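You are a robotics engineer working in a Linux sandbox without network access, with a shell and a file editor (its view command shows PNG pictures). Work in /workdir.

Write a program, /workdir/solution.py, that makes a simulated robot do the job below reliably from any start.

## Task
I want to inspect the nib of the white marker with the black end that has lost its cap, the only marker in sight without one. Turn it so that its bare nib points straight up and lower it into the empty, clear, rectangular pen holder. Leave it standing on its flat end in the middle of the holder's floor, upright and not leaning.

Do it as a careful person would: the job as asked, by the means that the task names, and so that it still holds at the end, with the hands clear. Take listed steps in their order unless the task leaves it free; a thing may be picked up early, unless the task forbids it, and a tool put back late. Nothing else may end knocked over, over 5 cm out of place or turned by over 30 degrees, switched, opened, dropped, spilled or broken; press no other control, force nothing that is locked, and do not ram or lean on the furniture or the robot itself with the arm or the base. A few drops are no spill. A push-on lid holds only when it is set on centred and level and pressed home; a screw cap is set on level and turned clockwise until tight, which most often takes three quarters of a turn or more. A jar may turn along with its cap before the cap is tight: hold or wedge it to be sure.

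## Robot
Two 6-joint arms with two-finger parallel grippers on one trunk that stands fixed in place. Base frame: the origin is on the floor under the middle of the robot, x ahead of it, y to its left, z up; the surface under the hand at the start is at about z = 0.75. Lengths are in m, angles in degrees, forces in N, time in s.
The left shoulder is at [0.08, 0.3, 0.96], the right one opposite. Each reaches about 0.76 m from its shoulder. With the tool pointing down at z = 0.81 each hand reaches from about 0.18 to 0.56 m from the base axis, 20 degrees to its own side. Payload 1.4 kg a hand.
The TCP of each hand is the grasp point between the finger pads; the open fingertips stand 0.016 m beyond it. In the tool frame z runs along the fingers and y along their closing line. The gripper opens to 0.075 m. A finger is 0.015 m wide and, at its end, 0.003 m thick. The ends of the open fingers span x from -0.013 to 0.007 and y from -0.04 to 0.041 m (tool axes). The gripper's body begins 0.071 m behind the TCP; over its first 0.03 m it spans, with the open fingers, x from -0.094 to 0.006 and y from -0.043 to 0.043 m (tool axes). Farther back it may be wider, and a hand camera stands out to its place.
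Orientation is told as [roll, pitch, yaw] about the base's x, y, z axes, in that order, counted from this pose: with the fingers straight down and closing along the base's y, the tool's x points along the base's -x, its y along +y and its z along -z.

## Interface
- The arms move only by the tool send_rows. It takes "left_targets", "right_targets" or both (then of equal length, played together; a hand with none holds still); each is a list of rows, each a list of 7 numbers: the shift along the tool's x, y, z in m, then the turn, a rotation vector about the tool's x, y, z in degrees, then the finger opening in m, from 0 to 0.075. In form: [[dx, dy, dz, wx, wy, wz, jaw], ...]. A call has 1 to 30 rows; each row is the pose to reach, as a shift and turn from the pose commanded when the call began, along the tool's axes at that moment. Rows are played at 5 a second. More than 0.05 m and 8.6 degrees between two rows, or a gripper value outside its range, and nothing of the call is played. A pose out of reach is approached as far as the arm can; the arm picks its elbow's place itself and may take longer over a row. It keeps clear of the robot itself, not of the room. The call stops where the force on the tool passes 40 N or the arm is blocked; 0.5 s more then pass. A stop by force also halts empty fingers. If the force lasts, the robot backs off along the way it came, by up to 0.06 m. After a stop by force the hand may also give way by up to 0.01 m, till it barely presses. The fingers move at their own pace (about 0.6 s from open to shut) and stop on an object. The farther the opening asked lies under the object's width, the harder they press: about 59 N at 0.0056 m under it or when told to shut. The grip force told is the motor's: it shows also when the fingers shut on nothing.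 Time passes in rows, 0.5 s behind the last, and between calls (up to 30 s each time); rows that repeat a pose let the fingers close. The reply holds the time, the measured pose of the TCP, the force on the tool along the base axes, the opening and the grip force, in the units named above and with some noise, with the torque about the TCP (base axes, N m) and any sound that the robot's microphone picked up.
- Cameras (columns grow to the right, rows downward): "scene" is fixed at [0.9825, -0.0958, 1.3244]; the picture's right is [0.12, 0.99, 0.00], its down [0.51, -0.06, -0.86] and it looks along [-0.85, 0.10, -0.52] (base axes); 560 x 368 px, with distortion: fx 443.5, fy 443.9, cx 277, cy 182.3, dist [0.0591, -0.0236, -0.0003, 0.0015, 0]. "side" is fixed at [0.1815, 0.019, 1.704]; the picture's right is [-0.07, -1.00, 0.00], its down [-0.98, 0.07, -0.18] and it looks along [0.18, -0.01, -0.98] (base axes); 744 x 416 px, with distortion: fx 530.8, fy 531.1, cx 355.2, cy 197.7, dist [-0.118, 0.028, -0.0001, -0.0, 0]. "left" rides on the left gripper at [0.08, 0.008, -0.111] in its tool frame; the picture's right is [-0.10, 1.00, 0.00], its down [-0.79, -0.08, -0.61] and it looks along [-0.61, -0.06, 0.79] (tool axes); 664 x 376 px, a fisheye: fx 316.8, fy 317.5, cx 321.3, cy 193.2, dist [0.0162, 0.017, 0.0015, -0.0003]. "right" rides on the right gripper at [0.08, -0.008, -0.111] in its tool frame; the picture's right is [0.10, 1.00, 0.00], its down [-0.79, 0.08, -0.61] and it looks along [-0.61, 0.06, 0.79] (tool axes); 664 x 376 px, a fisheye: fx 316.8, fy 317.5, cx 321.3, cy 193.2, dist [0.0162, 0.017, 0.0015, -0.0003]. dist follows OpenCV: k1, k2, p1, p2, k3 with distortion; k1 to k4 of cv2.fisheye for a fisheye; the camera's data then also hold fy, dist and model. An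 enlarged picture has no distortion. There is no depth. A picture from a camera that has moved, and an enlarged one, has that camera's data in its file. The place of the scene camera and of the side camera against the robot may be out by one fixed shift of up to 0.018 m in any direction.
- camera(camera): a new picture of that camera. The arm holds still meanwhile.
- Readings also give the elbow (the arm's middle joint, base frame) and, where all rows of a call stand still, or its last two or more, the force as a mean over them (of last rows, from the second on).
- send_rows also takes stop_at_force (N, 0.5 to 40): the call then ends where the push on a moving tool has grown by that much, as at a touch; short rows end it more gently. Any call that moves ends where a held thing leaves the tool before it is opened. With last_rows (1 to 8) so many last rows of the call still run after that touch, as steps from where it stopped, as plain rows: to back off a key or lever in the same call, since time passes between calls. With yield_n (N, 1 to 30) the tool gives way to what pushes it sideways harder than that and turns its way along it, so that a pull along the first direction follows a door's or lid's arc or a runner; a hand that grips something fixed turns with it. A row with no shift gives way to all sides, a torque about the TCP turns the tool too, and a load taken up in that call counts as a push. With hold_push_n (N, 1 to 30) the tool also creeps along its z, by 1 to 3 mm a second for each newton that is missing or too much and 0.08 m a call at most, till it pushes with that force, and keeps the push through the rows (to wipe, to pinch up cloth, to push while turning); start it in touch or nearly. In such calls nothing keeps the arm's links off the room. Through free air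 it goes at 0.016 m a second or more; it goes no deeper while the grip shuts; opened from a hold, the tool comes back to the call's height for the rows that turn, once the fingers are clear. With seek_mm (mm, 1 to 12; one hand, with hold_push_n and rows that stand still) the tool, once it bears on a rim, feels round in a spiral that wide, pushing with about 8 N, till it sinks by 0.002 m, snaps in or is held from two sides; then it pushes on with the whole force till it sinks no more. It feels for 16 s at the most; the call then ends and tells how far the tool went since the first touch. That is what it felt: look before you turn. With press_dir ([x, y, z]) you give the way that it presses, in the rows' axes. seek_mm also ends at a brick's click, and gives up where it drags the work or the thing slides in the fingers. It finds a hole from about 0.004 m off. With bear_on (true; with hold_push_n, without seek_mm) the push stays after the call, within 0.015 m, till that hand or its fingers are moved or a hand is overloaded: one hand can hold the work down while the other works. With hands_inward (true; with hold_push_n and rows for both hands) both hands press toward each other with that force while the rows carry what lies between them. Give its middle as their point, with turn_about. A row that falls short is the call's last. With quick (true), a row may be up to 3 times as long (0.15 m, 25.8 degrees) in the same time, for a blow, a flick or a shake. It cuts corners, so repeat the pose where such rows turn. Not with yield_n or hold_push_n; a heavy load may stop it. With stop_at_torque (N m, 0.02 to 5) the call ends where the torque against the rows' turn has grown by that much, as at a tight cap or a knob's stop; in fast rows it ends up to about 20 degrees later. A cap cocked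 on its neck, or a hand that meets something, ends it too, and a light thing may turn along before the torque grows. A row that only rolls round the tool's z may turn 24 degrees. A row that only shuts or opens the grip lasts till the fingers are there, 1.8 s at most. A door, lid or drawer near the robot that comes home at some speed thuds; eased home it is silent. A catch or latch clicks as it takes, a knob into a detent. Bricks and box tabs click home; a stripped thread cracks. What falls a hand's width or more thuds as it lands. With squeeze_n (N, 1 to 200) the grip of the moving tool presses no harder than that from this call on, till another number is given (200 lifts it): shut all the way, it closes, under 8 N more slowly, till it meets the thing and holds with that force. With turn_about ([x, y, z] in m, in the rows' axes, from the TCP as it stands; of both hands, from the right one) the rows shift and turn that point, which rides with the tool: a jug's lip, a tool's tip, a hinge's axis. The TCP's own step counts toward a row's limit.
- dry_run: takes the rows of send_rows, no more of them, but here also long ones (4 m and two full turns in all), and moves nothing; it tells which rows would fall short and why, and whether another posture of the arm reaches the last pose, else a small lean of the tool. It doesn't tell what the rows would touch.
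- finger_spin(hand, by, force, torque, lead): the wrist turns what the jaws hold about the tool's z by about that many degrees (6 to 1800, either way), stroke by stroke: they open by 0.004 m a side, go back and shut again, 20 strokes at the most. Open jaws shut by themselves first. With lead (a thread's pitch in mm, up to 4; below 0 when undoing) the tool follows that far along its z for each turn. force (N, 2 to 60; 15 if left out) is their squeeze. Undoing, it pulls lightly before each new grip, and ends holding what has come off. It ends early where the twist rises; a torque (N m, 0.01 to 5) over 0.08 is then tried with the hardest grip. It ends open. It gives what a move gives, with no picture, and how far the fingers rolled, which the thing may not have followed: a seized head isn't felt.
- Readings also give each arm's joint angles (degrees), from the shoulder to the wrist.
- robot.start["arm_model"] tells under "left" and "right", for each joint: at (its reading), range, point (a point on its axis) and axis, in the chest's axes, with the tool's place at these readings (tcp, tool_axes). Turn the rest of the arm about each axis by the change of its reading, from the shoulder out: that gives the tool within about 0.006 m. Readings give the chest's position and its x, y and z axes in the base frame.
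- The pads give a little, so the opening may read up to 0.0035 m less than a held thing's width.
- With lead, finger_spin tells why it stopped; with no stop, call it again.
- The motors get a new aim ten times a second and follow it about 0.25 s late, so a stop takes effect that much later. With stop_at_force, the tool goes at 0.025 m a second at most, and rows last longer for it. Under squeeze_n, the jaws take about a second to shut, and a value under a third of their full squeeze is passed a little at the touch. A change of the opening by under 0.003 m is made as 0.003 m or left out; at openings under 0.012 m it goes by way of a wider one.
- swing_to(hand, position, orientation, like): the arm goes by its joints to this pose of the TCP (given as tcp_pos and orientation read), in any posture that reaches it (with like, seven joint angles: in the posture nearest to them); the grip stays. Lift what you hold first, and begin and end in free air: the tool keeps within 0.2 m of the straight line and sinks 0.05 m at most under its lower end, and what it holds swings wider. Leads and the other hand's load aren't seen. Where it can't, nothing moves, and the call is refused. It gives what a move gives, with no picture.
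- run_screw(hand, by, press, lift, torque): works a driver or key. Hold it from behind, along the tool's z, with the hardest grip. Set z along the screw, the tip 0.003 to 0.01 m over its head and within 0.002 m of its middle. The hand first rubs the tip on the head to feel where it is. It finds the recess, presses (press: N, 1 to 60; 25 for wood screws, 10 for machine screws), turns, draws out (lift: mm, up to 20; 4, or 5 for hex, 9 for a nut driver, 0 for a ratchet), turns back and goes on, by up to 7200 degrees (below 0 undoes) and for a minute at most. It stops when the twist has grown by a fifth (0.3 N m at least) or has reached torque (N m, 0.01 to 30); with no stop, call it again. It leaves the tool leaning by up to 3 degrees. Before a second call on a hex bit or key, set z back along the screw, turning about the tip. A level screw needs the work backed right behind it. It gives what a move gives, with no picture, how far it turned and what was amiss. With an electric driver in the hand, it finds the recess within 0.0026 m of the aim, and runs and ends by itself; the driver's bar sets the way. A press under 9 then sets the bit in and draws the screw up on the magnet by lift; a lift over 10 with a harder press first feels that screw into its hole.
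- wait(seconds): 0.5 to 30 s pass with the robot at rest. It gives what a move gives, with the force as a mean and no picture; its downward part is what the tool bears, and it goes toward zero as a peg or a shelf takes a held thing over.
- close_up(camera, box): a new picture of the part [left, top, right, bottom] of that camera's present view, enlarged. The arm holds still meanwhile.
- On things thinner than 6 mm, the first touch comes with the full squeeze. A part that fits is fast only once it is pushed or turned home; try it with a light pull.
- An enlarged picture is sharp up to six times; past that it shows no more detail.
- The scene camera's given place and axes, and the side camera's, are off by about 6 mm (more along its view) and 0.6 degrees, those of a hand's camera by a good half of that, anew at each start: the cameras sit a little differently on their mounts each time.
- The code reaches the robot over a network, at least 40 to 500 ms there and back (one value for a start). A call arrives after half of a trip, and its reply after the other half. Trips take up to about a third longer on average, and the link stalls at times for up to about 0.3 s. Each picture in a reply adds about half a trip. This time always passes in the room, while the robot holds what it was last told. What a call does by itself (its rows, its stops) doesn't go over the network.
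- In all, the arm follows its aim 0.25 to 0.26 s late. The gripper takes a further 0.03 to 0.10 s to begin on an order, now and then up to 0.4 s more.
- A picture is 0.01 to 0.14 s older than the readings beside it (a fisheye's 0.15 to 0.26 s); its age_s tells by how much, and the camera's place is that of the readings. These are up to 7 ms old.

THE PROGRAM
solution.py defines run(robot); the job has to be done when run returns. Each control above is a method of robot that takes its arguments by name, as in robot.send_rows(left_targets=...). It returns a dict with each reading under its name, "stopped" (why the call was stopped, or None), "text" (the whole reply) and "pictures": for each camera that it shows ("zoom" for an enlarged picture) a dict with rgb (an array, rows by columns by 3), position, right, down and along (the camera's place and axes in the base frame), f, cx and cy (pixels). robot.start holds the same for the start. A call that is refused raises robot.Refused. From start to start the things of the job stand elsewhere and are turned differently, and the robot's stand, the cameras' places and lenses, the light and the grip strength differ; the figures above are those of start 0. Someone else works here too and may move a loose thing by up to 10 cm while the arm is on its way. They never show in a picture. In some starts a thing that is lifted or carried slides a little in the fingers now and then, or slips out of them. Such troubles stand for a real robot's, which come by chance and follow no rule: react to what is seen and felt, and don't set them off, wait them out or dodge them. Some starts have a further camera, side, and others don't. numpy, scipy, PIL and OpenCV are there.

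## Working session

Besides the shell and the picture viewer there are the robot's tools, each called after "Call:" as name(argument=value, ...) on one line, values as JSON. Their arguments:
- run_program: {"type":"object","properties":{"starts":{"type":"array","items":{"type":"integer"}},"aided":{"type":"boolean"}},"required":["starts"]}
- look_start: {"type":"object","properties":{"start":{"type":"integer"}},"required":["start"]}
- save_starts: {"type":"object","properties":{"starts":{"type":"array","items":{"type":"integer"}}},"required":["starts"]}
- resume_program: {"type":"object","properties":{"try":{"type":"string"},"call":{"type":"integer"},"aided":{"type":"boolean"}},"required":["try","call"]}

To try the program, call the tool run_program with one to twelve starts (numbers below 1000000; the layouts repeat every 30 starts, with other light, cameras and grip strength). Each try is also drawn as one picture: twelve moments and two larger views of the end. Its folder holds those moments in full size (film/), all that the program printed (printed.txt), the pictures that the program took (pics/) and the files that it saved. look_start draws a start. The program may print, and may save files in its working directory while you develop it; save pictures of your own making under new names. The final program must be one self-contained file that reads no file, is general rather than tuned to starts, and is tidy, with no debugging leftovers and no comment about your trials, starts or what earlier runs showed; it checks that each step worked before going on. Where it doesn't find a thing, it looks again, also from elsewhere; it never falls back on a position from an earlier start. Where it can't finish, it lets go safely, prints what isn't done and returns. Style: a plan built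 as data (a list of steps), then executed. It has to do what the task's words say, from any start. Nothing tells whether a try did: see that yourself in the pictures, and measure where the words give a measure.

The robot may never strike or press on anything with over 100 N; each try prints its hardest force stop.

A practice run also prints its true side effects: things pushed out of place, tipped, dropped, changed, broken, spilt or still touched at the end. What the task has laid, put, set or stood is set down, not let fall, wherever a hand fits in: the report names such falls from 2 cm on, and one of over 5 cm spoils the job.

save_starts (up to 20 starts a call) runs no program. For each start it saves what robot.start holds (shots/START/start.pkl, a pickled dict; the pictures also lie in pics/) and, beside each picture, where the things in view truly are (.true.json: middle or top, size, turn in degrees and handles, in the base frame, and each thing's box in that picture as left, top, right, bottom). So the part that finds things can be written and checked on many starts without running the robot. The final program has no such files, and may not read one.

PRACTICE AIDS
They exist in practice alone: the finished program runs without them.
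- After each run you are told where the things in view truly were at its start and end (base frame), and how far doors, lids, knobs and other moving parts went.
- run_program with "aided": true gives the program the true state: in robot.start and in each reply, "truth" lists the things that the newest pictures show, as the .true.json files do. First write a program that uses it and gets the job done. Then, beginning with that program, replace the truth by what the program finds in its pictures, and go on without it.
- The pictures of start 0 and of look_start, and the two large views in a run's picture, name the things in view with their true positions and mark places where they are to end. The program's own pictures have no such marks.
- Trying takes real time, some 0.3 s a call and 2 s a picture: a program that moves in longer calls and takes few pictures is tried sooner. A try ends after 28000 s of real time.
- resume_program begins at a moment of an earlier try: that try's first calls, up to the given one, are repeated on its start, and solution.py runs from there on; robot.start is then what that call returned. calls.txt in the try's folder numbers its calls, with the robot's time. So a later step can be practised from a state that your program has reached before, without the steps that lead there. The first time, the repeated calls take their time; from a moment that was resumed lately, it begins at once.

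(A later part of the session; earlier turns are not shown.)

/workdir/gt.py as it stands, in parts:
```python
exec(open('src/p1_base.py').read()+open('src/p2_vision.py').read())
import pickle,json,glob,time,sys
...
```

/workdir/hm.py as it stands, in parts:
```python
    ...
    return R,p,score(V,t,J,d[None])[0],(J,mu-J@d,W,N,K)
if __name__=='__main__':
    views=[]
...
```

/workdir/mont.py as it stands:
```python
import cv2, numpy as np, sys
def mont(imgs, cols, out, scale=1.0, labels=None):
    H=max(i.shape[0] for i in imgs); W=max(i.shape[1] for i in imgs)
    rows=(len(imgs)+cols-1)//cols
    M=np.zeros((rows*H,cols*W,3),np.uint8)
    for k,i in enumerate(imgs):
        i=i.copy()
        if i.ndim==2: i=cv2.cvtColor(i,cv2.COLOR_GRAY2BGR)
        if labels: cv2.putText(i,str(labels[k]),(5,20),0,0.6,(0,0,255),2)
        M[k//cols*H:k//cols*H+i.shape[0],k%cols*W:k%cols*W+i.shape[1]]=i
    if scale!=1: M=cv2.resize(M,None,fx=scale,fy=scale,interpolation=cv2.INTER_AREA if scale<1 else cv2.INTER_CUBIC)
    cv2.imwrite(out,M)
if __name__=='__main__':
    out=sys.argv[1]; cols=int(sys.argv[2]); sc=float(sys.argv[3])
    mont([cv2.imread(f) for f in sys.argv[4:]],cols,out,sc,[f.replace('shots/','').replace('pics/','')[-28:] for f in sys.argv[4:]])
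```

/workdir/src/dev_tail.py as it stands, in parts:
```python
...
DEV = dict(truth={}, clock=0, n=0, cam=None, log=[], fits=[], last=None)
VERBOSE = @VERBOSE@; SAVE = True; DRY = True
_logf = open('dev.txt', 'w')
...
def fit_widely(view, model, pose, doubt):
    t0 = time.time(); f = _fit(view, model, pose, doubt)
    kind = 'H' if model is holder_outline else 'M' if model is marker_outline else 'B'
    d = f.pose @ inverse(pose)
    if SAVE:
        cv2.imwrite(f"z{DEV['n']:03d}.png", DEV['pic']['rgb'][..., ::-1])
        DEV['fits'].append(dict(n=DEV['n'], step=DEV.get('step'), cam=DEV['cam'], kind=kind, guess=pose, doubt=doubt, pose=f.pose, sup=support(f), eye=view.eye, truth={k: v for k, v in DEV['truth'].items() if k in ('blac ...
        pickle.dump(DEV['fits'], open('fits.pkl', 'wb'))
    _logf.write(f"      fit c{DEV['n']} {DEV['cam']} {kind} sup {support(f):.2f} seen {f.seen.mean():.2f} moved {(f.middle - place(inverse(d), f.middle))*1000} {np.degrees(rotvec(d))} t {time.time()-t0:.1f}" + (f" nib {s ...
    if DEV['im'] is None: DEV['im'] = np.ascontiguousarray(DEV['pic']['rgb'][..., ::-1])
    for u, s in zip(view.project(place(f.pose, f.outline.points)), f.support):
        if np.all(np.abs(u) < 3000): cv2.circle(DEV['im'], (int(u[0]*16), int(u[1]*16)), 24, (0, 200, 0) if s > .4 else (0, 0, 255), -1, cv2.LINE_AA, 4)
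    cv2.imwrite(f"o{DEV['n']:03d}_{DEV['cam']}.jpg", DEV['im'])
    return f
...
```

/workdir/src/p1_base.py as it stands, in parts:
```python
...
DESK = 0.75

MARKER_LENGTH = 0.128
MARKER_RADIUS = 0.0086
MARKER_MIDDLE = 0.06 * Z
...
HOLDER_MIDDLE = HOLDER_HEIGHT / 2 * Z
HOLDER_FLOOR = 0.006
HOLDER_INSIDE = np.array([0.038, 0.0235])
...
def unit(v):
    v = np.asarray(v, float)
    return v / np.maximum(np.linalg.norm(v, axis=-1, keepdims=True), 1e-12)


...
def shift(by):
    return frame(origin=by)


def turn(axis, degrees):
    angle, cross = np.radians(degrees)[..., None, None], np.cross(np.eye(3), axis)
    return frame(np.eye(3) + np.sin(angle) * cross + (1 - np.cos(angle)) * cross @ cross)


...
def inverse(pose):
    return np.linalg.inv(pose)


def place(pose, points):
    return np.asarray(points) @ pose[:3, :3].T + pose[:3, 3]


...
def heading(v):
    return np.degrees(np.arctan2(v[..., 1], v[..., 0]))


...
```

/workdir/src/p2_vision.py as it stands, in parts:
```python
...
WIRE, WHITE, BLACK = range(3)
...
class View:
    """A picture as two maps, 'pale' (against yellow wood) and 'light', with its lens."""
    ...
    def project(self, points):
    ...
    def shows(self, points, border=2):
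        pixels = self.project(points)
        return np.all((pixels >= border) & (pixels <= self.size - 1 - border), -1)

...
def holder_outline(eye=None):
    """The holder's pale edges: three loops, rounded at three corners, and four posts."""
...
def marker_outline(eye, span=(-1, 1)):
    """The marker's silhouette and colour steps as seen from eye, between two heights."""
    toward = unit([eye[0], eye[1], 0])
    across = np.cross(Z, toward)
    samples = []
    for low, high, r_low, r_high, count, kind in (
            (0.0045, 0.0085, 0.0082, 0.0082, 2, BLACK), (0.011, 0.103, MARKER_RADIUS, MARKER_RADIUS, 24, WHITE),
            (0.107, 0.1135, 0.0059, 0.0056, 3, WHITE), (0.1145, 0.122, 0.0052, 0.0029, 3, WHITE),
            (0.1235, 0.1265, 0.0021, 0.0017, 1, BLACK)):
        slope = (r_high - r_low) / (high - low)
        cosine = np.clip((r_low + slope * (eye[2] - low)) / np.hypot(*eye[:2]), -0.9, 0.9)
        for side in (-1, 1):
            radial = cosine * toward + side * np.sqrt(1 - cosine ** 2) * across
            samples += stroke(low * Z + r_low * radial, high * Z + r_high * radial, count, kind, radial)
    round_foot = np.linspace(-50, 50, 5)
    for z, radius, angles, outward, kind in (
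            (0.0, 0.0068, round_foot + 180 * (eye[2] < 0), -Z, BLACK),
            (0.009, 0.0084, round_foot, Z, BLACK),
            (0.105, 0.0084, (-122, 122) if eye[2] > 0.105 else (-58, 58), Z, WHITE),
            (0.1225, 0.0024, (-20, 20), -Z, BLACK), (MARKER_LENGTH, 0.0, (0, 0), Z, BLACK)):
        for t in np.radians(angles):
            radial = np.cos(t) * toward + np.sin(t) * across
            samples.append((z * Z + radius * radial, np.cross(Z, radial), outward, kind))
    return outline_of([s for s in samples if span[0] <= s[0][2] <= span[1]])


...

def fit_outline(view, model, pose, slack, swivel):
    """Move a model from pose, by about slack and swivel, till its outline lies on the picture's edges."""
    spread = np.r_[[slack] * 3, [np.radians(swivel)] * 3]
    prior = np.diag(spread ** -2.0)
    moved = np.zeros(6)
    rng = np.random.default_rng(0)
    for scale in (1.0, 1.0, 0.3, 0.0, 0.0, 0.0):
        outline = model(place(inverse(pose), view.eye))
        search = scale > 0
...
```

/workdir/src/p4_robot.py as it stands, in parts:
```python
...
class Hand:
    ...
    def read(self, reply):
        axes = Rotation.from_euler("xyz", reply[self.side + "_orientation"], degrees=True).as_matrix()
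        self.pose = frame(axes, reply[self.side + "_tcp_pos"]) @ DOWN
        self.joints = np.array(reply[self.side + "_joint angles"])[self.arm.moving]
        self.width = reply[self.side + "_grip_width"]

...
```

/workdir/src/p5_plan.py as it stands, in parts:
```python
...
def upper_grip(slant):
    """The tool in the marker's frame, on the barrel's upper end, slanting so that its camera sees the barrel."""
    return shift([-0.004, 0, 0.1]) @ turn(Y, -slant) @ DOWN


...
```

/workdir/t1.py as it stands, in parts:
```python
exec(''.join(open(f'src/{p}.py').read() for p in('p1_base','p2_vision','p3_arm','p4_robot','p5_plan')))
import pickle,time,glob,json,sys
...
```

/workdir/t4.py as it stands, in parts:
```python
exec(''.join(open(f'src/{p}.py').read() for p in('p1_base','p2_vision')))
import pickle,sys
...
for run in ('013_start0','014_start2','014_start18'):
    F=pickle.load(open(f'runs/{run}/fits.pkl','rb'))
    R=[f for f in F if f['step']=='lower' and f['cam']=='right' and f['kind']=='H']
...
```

View /workdir/view/a.png

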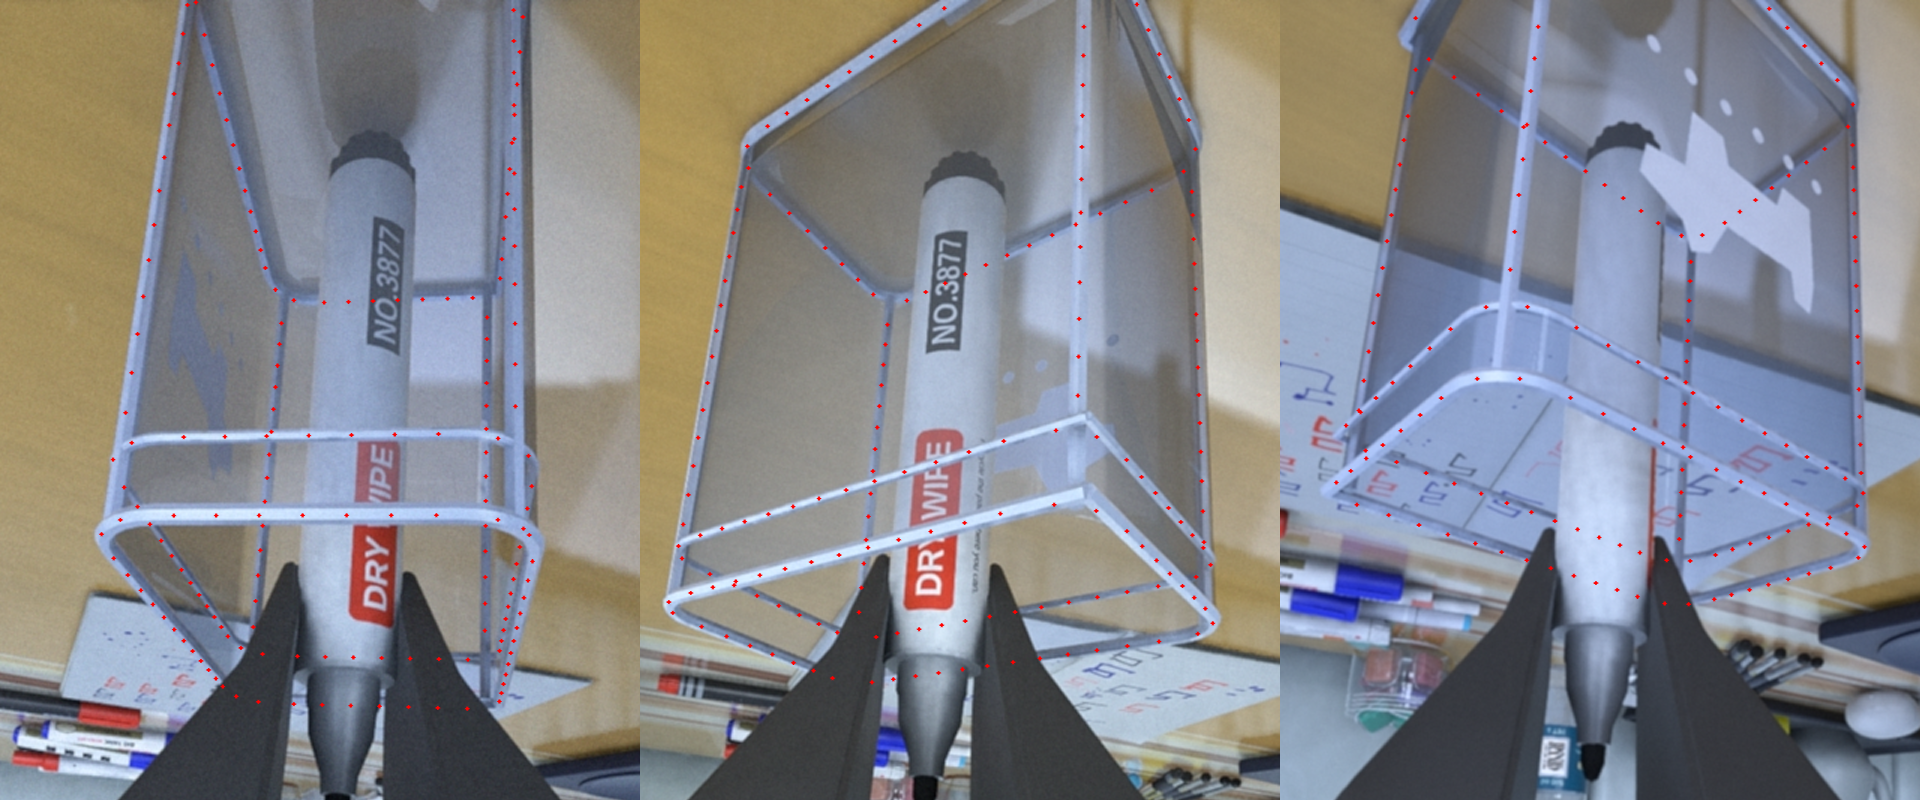

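```bash
cd /workdir && sed -i 's/0\.061\*/0.064*/g' src/dev_tail.py && sed -i 's/HOLDER_FLOOR = 0.006/HOLDER_FLOOR = 0.003/' src/p1_base.py && sed -i 's/DRY = True/DRY = False/' src/dev_tail.py
cat > cal.py <<'E'
# refit the saved sightings with a changed marker model; errors against truth in camera-aligned axes
import pickle,sys,glob,re
SRC=''.join(open(f'src/{p}.py').read() for p in('p1_base','p2_vision'))
exec(SRC)
np.set_printoptions(precision=1,suppress=True,linewidth=200)
def load(runs):
    D=[]
    for run in runs:
        F=pickle.load(open(f'{run}/fits.pkl','rb'))
        for h in F:
            if h['kind']!='H' or h['sup']<.55: continue
            m=[g for g in F if g['n']==h['n'] and g['kind']!='H']
            if not m or m[0]['sup']<.55: continue
            m=m[0]; t=h['truth']; M,H=t['black dry-wipe marker'],t['pen holder']
            if M['n']!=h['n']: continue
            yaw=H['yaw']+180*(abs((heading(h['pose'][:3,0])-H['yaw']+180)%360-180)>90)
            true=place(inverse(shift([*H['centre'][:2],DESK])@turn(Z,yaw)),M['centre'])
            v=View(dict(h['pic'],rgb=cv2.imread(f"{run}/z{h['n']:03d}.png")[...,::-1])); v.eye=h['eye']
            if v.shows(place(h['pose'],holder_outline().points)).mean()<.4: continue
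            D.append((run,h,m,v,true,M['tilt']))
    return D
def evaluate(D,edits,show=False):
    s=SRC
    for a,b in edits: assert a in s,a; s=s.replace(a,b)
    g={}; exec(s,g); R={}
    for run,h,m,v,true,tilt in D:
        model=g['marker_outline'] if m['kind']=='M' else (lambda e:g['marker_outline'](e,(-1,.075)))
        f=g['fit_outline'](v,model,m['guess'] if m['doubt']<.02 else m['pose'],.004,4)
        rel=inverse(h['pose'])@f.pose; eye=place(inverse(h['pose']),v.eye); fw=unit((true-eye)*[1,1,0]); A=np.array([fw,np.cross(Z,fw),Z])
        e=A@(place(rel,.064*Z)-true)*1000; ax=np.degrees(A@rel[:3,2])[:2]
        R.setdefault(h['cam'],[]).append([*e,*(ax if tilt<=1 else [np.nan]*2),g['support'](f)*10])
        if show: print(run,h['n'],h['cam'],e,ax,tilt,round(g['support'](f),2))
    print(edits)
    for c,r in R.items(): print('   ',c,len(r),'median',np.nanmedian(r,0),'sd',np.nanstd(r,0))
if __name__=='__main__':
    D=load(['runs/013_start0','runs/014_start2'])+load(['runs/014_start18'])[::2]
    foot=[('(0.0, 0.0068, round_foot','(0.0003, 0.0066, round_foot'),('(0.009, 0.0084, round_foot','(0.0084, 0.0084, round_foot'),('(0.0045, 0.0085, 0.0082, 0.0082','(0.0045, 0.008, 0.0079, 0.0081')]
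    evaluate(D,[])
    evaluate(D,foot)
    for r in ('0.0085','0.0084','0.0083'): evaluate(D,foot+[('MARKER_RADIUS = 0.0086','MARKER_RADIUS = '+r)])
E
python3 cal.py | cut -c1-150
```

```text
[]
    left 18 median [ 0.5  0.2 -1.2 -1.8 -0.4  8. ] sd [2.5 0.4 0.7 0.6 0.5 1. ]
    scene 16 median [ 0.1 -0.1 -1.5 -1.5  0.1  7.3] sd [3.8 0.4 2.4 0.5 0.5 1. ]
    right 16 median [ 4.7 -0.2 -3.6  2.2  0.   7.6] sd [1.8 0.4 0.6 0.9 0.4 0.7]
[('(0.0, 0.0068, round_foot', '(0.0003, 0.0066, round_foot'), ('(0.009, 0.0084, round_foot', '(0.0084, 0.0084, round_foot'), ('(0.0045, 0.0085, 0.0082
    left 18 median [ 1.3  0.2 -0.8  0.6 -0.3  8.2] sd [2.5 0.4 0.8 0.8 0.5 1. ]
    scene 16 median [ 1.6 -0.1 -1.   0.3  0.1  7.4] sd [3.9 0.4 2.4 0.4 0.5 0.9]
    right 16 median [ 5.6 -0.2 -3.8  2.9  0.   7.8] sd [1.8 0.4 0.5 0.9 0.4 0.5]
[('(0.0, 0.0068, round_foot', '(0.0003, 0.0066, round_foot'), ('(0.009, 0.0084, round_foot', '(0.0084, 0.0084, round_foot'), ('(0.0045, 0.0085, 0.0082
    left 18 median [ 0.7  0.2 -0.5  0.5 -0.3  8.5] sd [2.6 0.4 0.8 0.8 0.5 1. ]
    scene 16 median [ 1.2 -0.1 -0.9  0.1  0.1  7.5] sd [3.9 0.4 2.4 0.4 0.5 0.8]
    right 16 median [ 5.1 -0.2 -3.6  2.6  0.   7.8] sd [1.8 0.4 0.5 1.  0.4 0.6]
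[('(0.0, 0.0068, round_foot', '(0.0003, 0.0066, round_foot'), ('(0.009, 0.0084, round_foot', '(0.0084, 0.0084, round_foot'), ('(0.0045, 0.0085, 0.0082
    left 18 median [ 0.1  0.1 -0.3  0.4 -0.2  8.6] sd [2.6 0.4 0.9 0.8 0.5 0.9]
    scene 16 median [ 1.  -0.1 -0.7 -0.   0.1  7.6] sd [3.8 0.4 2.3 0.5 0.5 0.8]
    right 16 median [ 4.8 -0.2 -3.5  2.3  0.1  7.8] sd [1.9 0.4 0.6 1.  0.4 0.6]
[('(0.0, 0.0068, round_foot', '(0.0003, 0.0066, round_foot'), ('(0.009, 0.0084, round_foot', '(0.0084, 0.0084, round_foot'), ('(0.0045, 0.0085, 0.0082
    left 18 median [-0.4  0.1 -0.   0.3 -0.2  8.7] sd [2.7 0.4 0.9 0.8 0.5 1. ]
    scene 16 median [ 0.7 -0.  -0.5 -0.1  0.   7.6] sd [3.8 0.4 2.3 0.5 0.5 0.8]
    right 16 median [ 4.5 -0.2 -3.4  2.   0.1  7.7] sd [1.9 0.4 0.6 1.  0.4 0.5]
```

```bash
cd /workdir && cat > t5.py <<'E'
from cal import *
from mont import mont
out=[]
for run in ('runs/013_start0','runs/014_start2'):
    D=load([run])
    for run,h,m,v,true,tilt in D[-3:]:
        P=h['pose']@shift(true-.064*Z); im=cv2.imread(f"{run}/z{h['n']:03d}.png")
        e=place(inverse(P),v.eye); ac=np.cross(Z,unit([e[0],e[1],0]))
        zz,ll=np.meshgrid(np.arange(-8,138,.1),np.arange(-11,11,.1))
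        u=v.project(place(P,(zz[...,None]*Z+ll[...,None]*ac)/1000)).astype(np.float32)
        r=cv2.remap(im,u[...,0],u[...,1],cv2.INTER_CUBIC)
        o=marker_outline(e); d=o.points-e; n=np.cross(ac,Z); t=-(e@n)/(d@n); q=(e+d*t[:,None])*1000
        for p in q: cv2.circle(r,(int((p[2]+8)*10),int((p@ac+11)*10)),2,(0,0,255),-1)
        out.append(r); print(run,h['n'],h['cam'],(e*1000).round(),tilt)
mont(out,1,'view/a.png')
E
python3 t5.py
```

```text
runs/013_start0 66 left [ -65. -286.  175.] 1
runs/013_start0 67 scene [-502.  322.  547.] 1
runs/013_start0 68 right [127. -16. 140.] 1
runs/014_start2 118 left [ 207. -176.  179.] 0
runs/014_start2 119 scene [ 231. -621.  831.] 0
runs/014_start2 120 right [ 80. 106. 143.] 0
```

View /workdir/view/a.png

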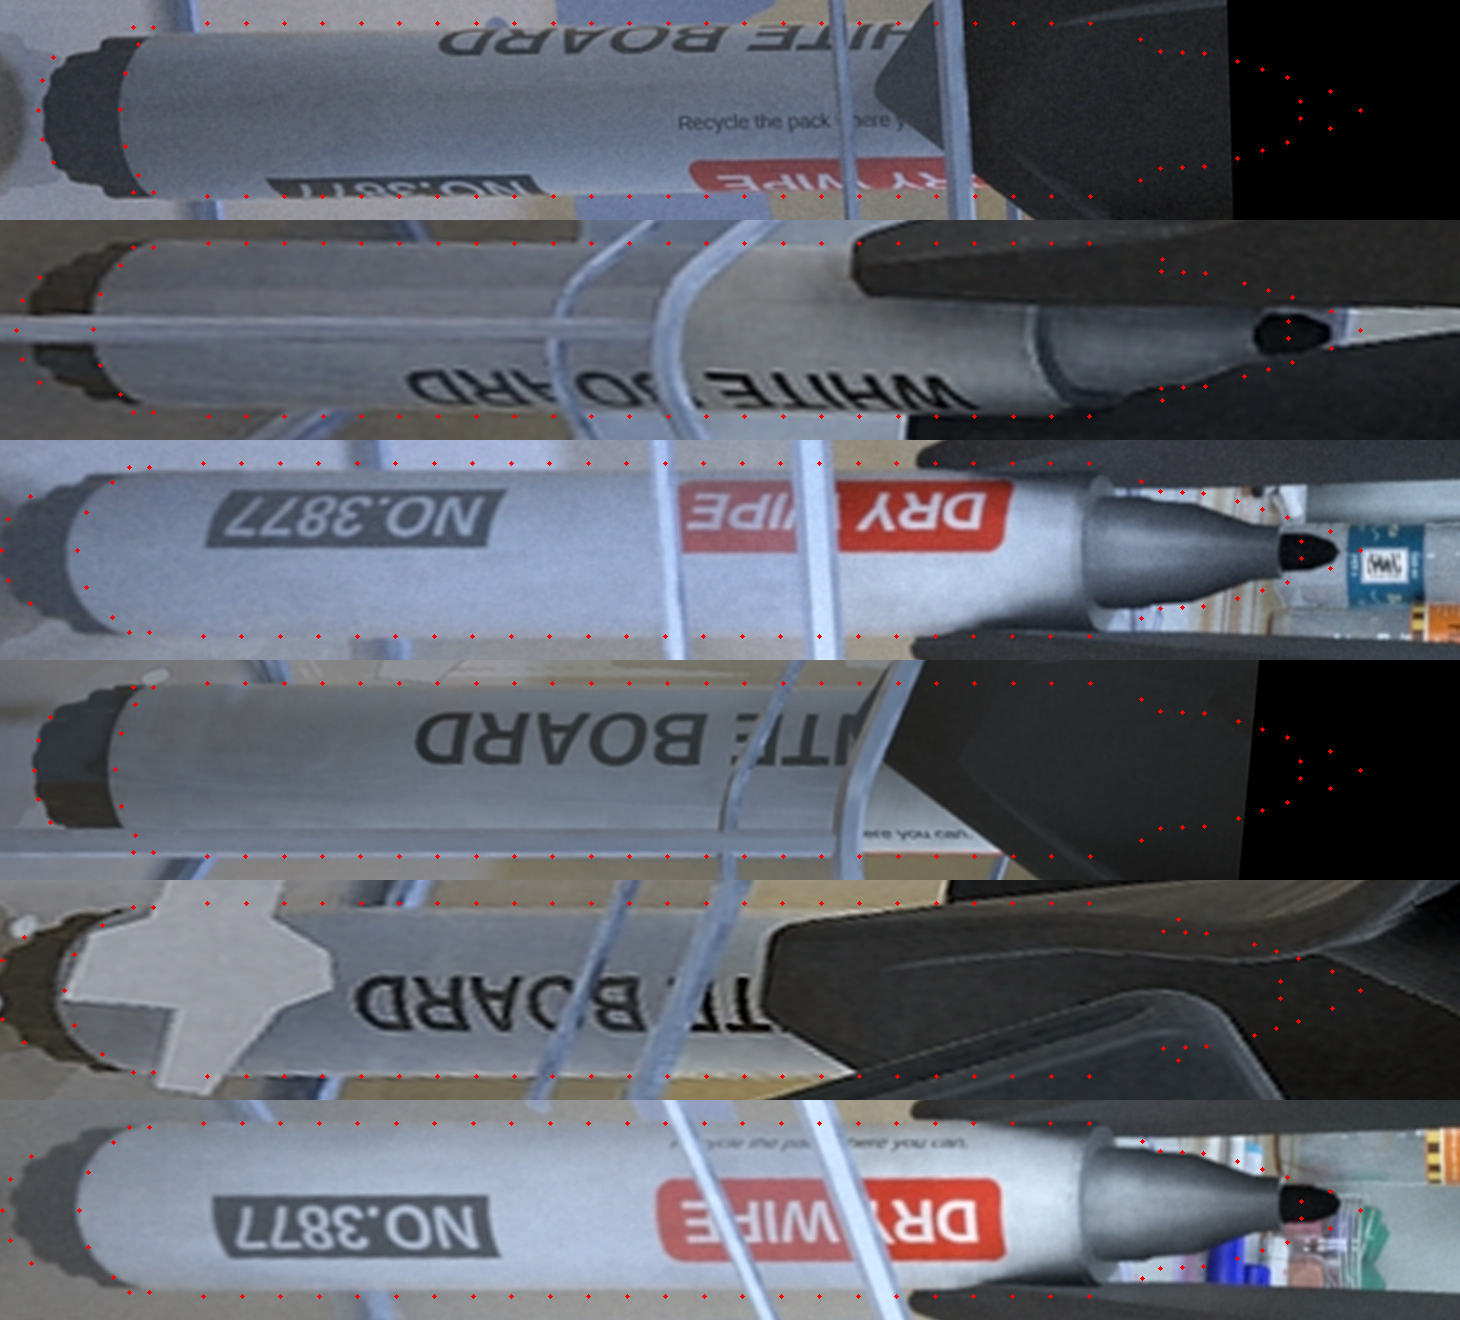

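```bash
cd /workdir && python3 - <<'E'
s=open('src/p2_vision.py').read()
s=s.replace('''            (0.0045, 0.0085, 0.0082, 0.0082, 2, BLACK), (0.011, 0.103, MARKER_RADIUS, MARKER_RADIUS, 24, WHITE),
            (0.107, 0.1135, 0.0059, 0.0056, 3, WHITE), (0.1145, 0.122, 0.0052, 0.0029, 3, WHITE),
            (0.1235, 0.1265, 0.0021, 0.0017, 1, BLACK)):''','''            (0.004, 0.008, 0.0077, 0.0079, 2, BLACK), (0.011, 0.101, MARKER_RADIUS, MARKER_RADIUS, 24, WHITE),
            (0.105, 0.1115, 0.0057, 0.0055, 3, WHITE), (0.1125, 0.12, 0.005, 0.0027, 3, WHITE),
            (0.1213, 0.1243, 0.002, 0.0016, 1, BLACK)):''')
s=s.replace('''            (0.0, 0.0068, round_foot + 180 * (eye[2] < 0), -Z, BLACK),
            (0.009, 0.0084, round_foot, Z, BLACK),
            (0.105, 0.0084, (-122, 122) if eye[2] > 0.105 else (-58, 58), Z, WHITE),
            (0.1225, 0.0024, (-20, 20), -Z, BLACK), (MARKER_LENGTH, 0.0, (0, 0), Z, BLACK)):''','''            (0.0003, 0.0064, round_foot + 180 * (eye[2] < 0), -Z, BLACK),
            (0.0083, 0.0082, round_foot, Z, BLACK),
            (0.1033, 0.0081, (-122, 122) if eye[2] > 0.1033 else (-58, 58), Z, WHITE),
            (0.1203, 0.0023, (-20, 20), -Z, BLACK), (MARKER_LENGTH, 0.0, (0, 0), Z, BLACK)):''')
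open('src/p2_vision.py','w').write(s)
s=open('src/p1_base.py').read()
s=s.replace('MARKER_LENGTH = 0.128','MARKER_LENGTH = 0.1259').replace('MARKER_RADIUS = 0.0086','MARKER_RADIUS = 0.0083')
open('src/p1_base.py','w').write(s)
for p in ('p4_robot','dev_tail'):
    s=open(f'src/{p}.py').read(); open(f'src/{p}.py','w').write(s.replace('low=0.106','low=0.104'))
s=open('src/p5_plan.py').read(); open('src/p5_plan.py','w').write(s.replace('shift([-0.004, 0, 0.1])','shift([-0.004, 0, 0.099])'))
E
python3 - <<'E'
import os; os.chdir('/workdir')
import sys; sys.path.insert(0,'.')
from cal import *
D=load(['runs/013_start0','runs/014_start2'])+load(['runs/014_start18'])[::2]
evaluate(D,[]); evaluate(D,[('0.0083\nMARKER_M','0.0082\nMARKER_M')])
E
```

```text
[]
    left 18 median [-0.4  0.1 -0.   0.6 -0.2  8.6] sd [2.6 0.4 0.9 0.8 0.5 1. ]
    scene 16 median [ 0.7  0.  -0.5  0.2  0.   7.7] sd [3.8 0.4 2.3 0.5 0.5 0.8]
    right 16 median [ 3.3 -0.2 -1.3  3.1  0.1  7.9] sd [1.8 0.4 0.5 1.  0.4 0.6]
[('0.0083\nMARKER_M', '0.0082\nMARKER_M')]
    left 18 median [-0.7  0.2  0.2  0.5 -0.3  8.6] sd [2.8 0.4 0.9 0.8 0.5 1. ]
    scene 16 median [ 0.3  0.1 -0.3  0.1  0.1  7.6] sd [3.8 0.4 2.3 0.6 0.5 0.8]
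    right 16 median [ 3.  -0.2 -1.2  2.8  0.1  7.8] sd [1.8 0.4 0.6 1.  0.4 0.6]
```

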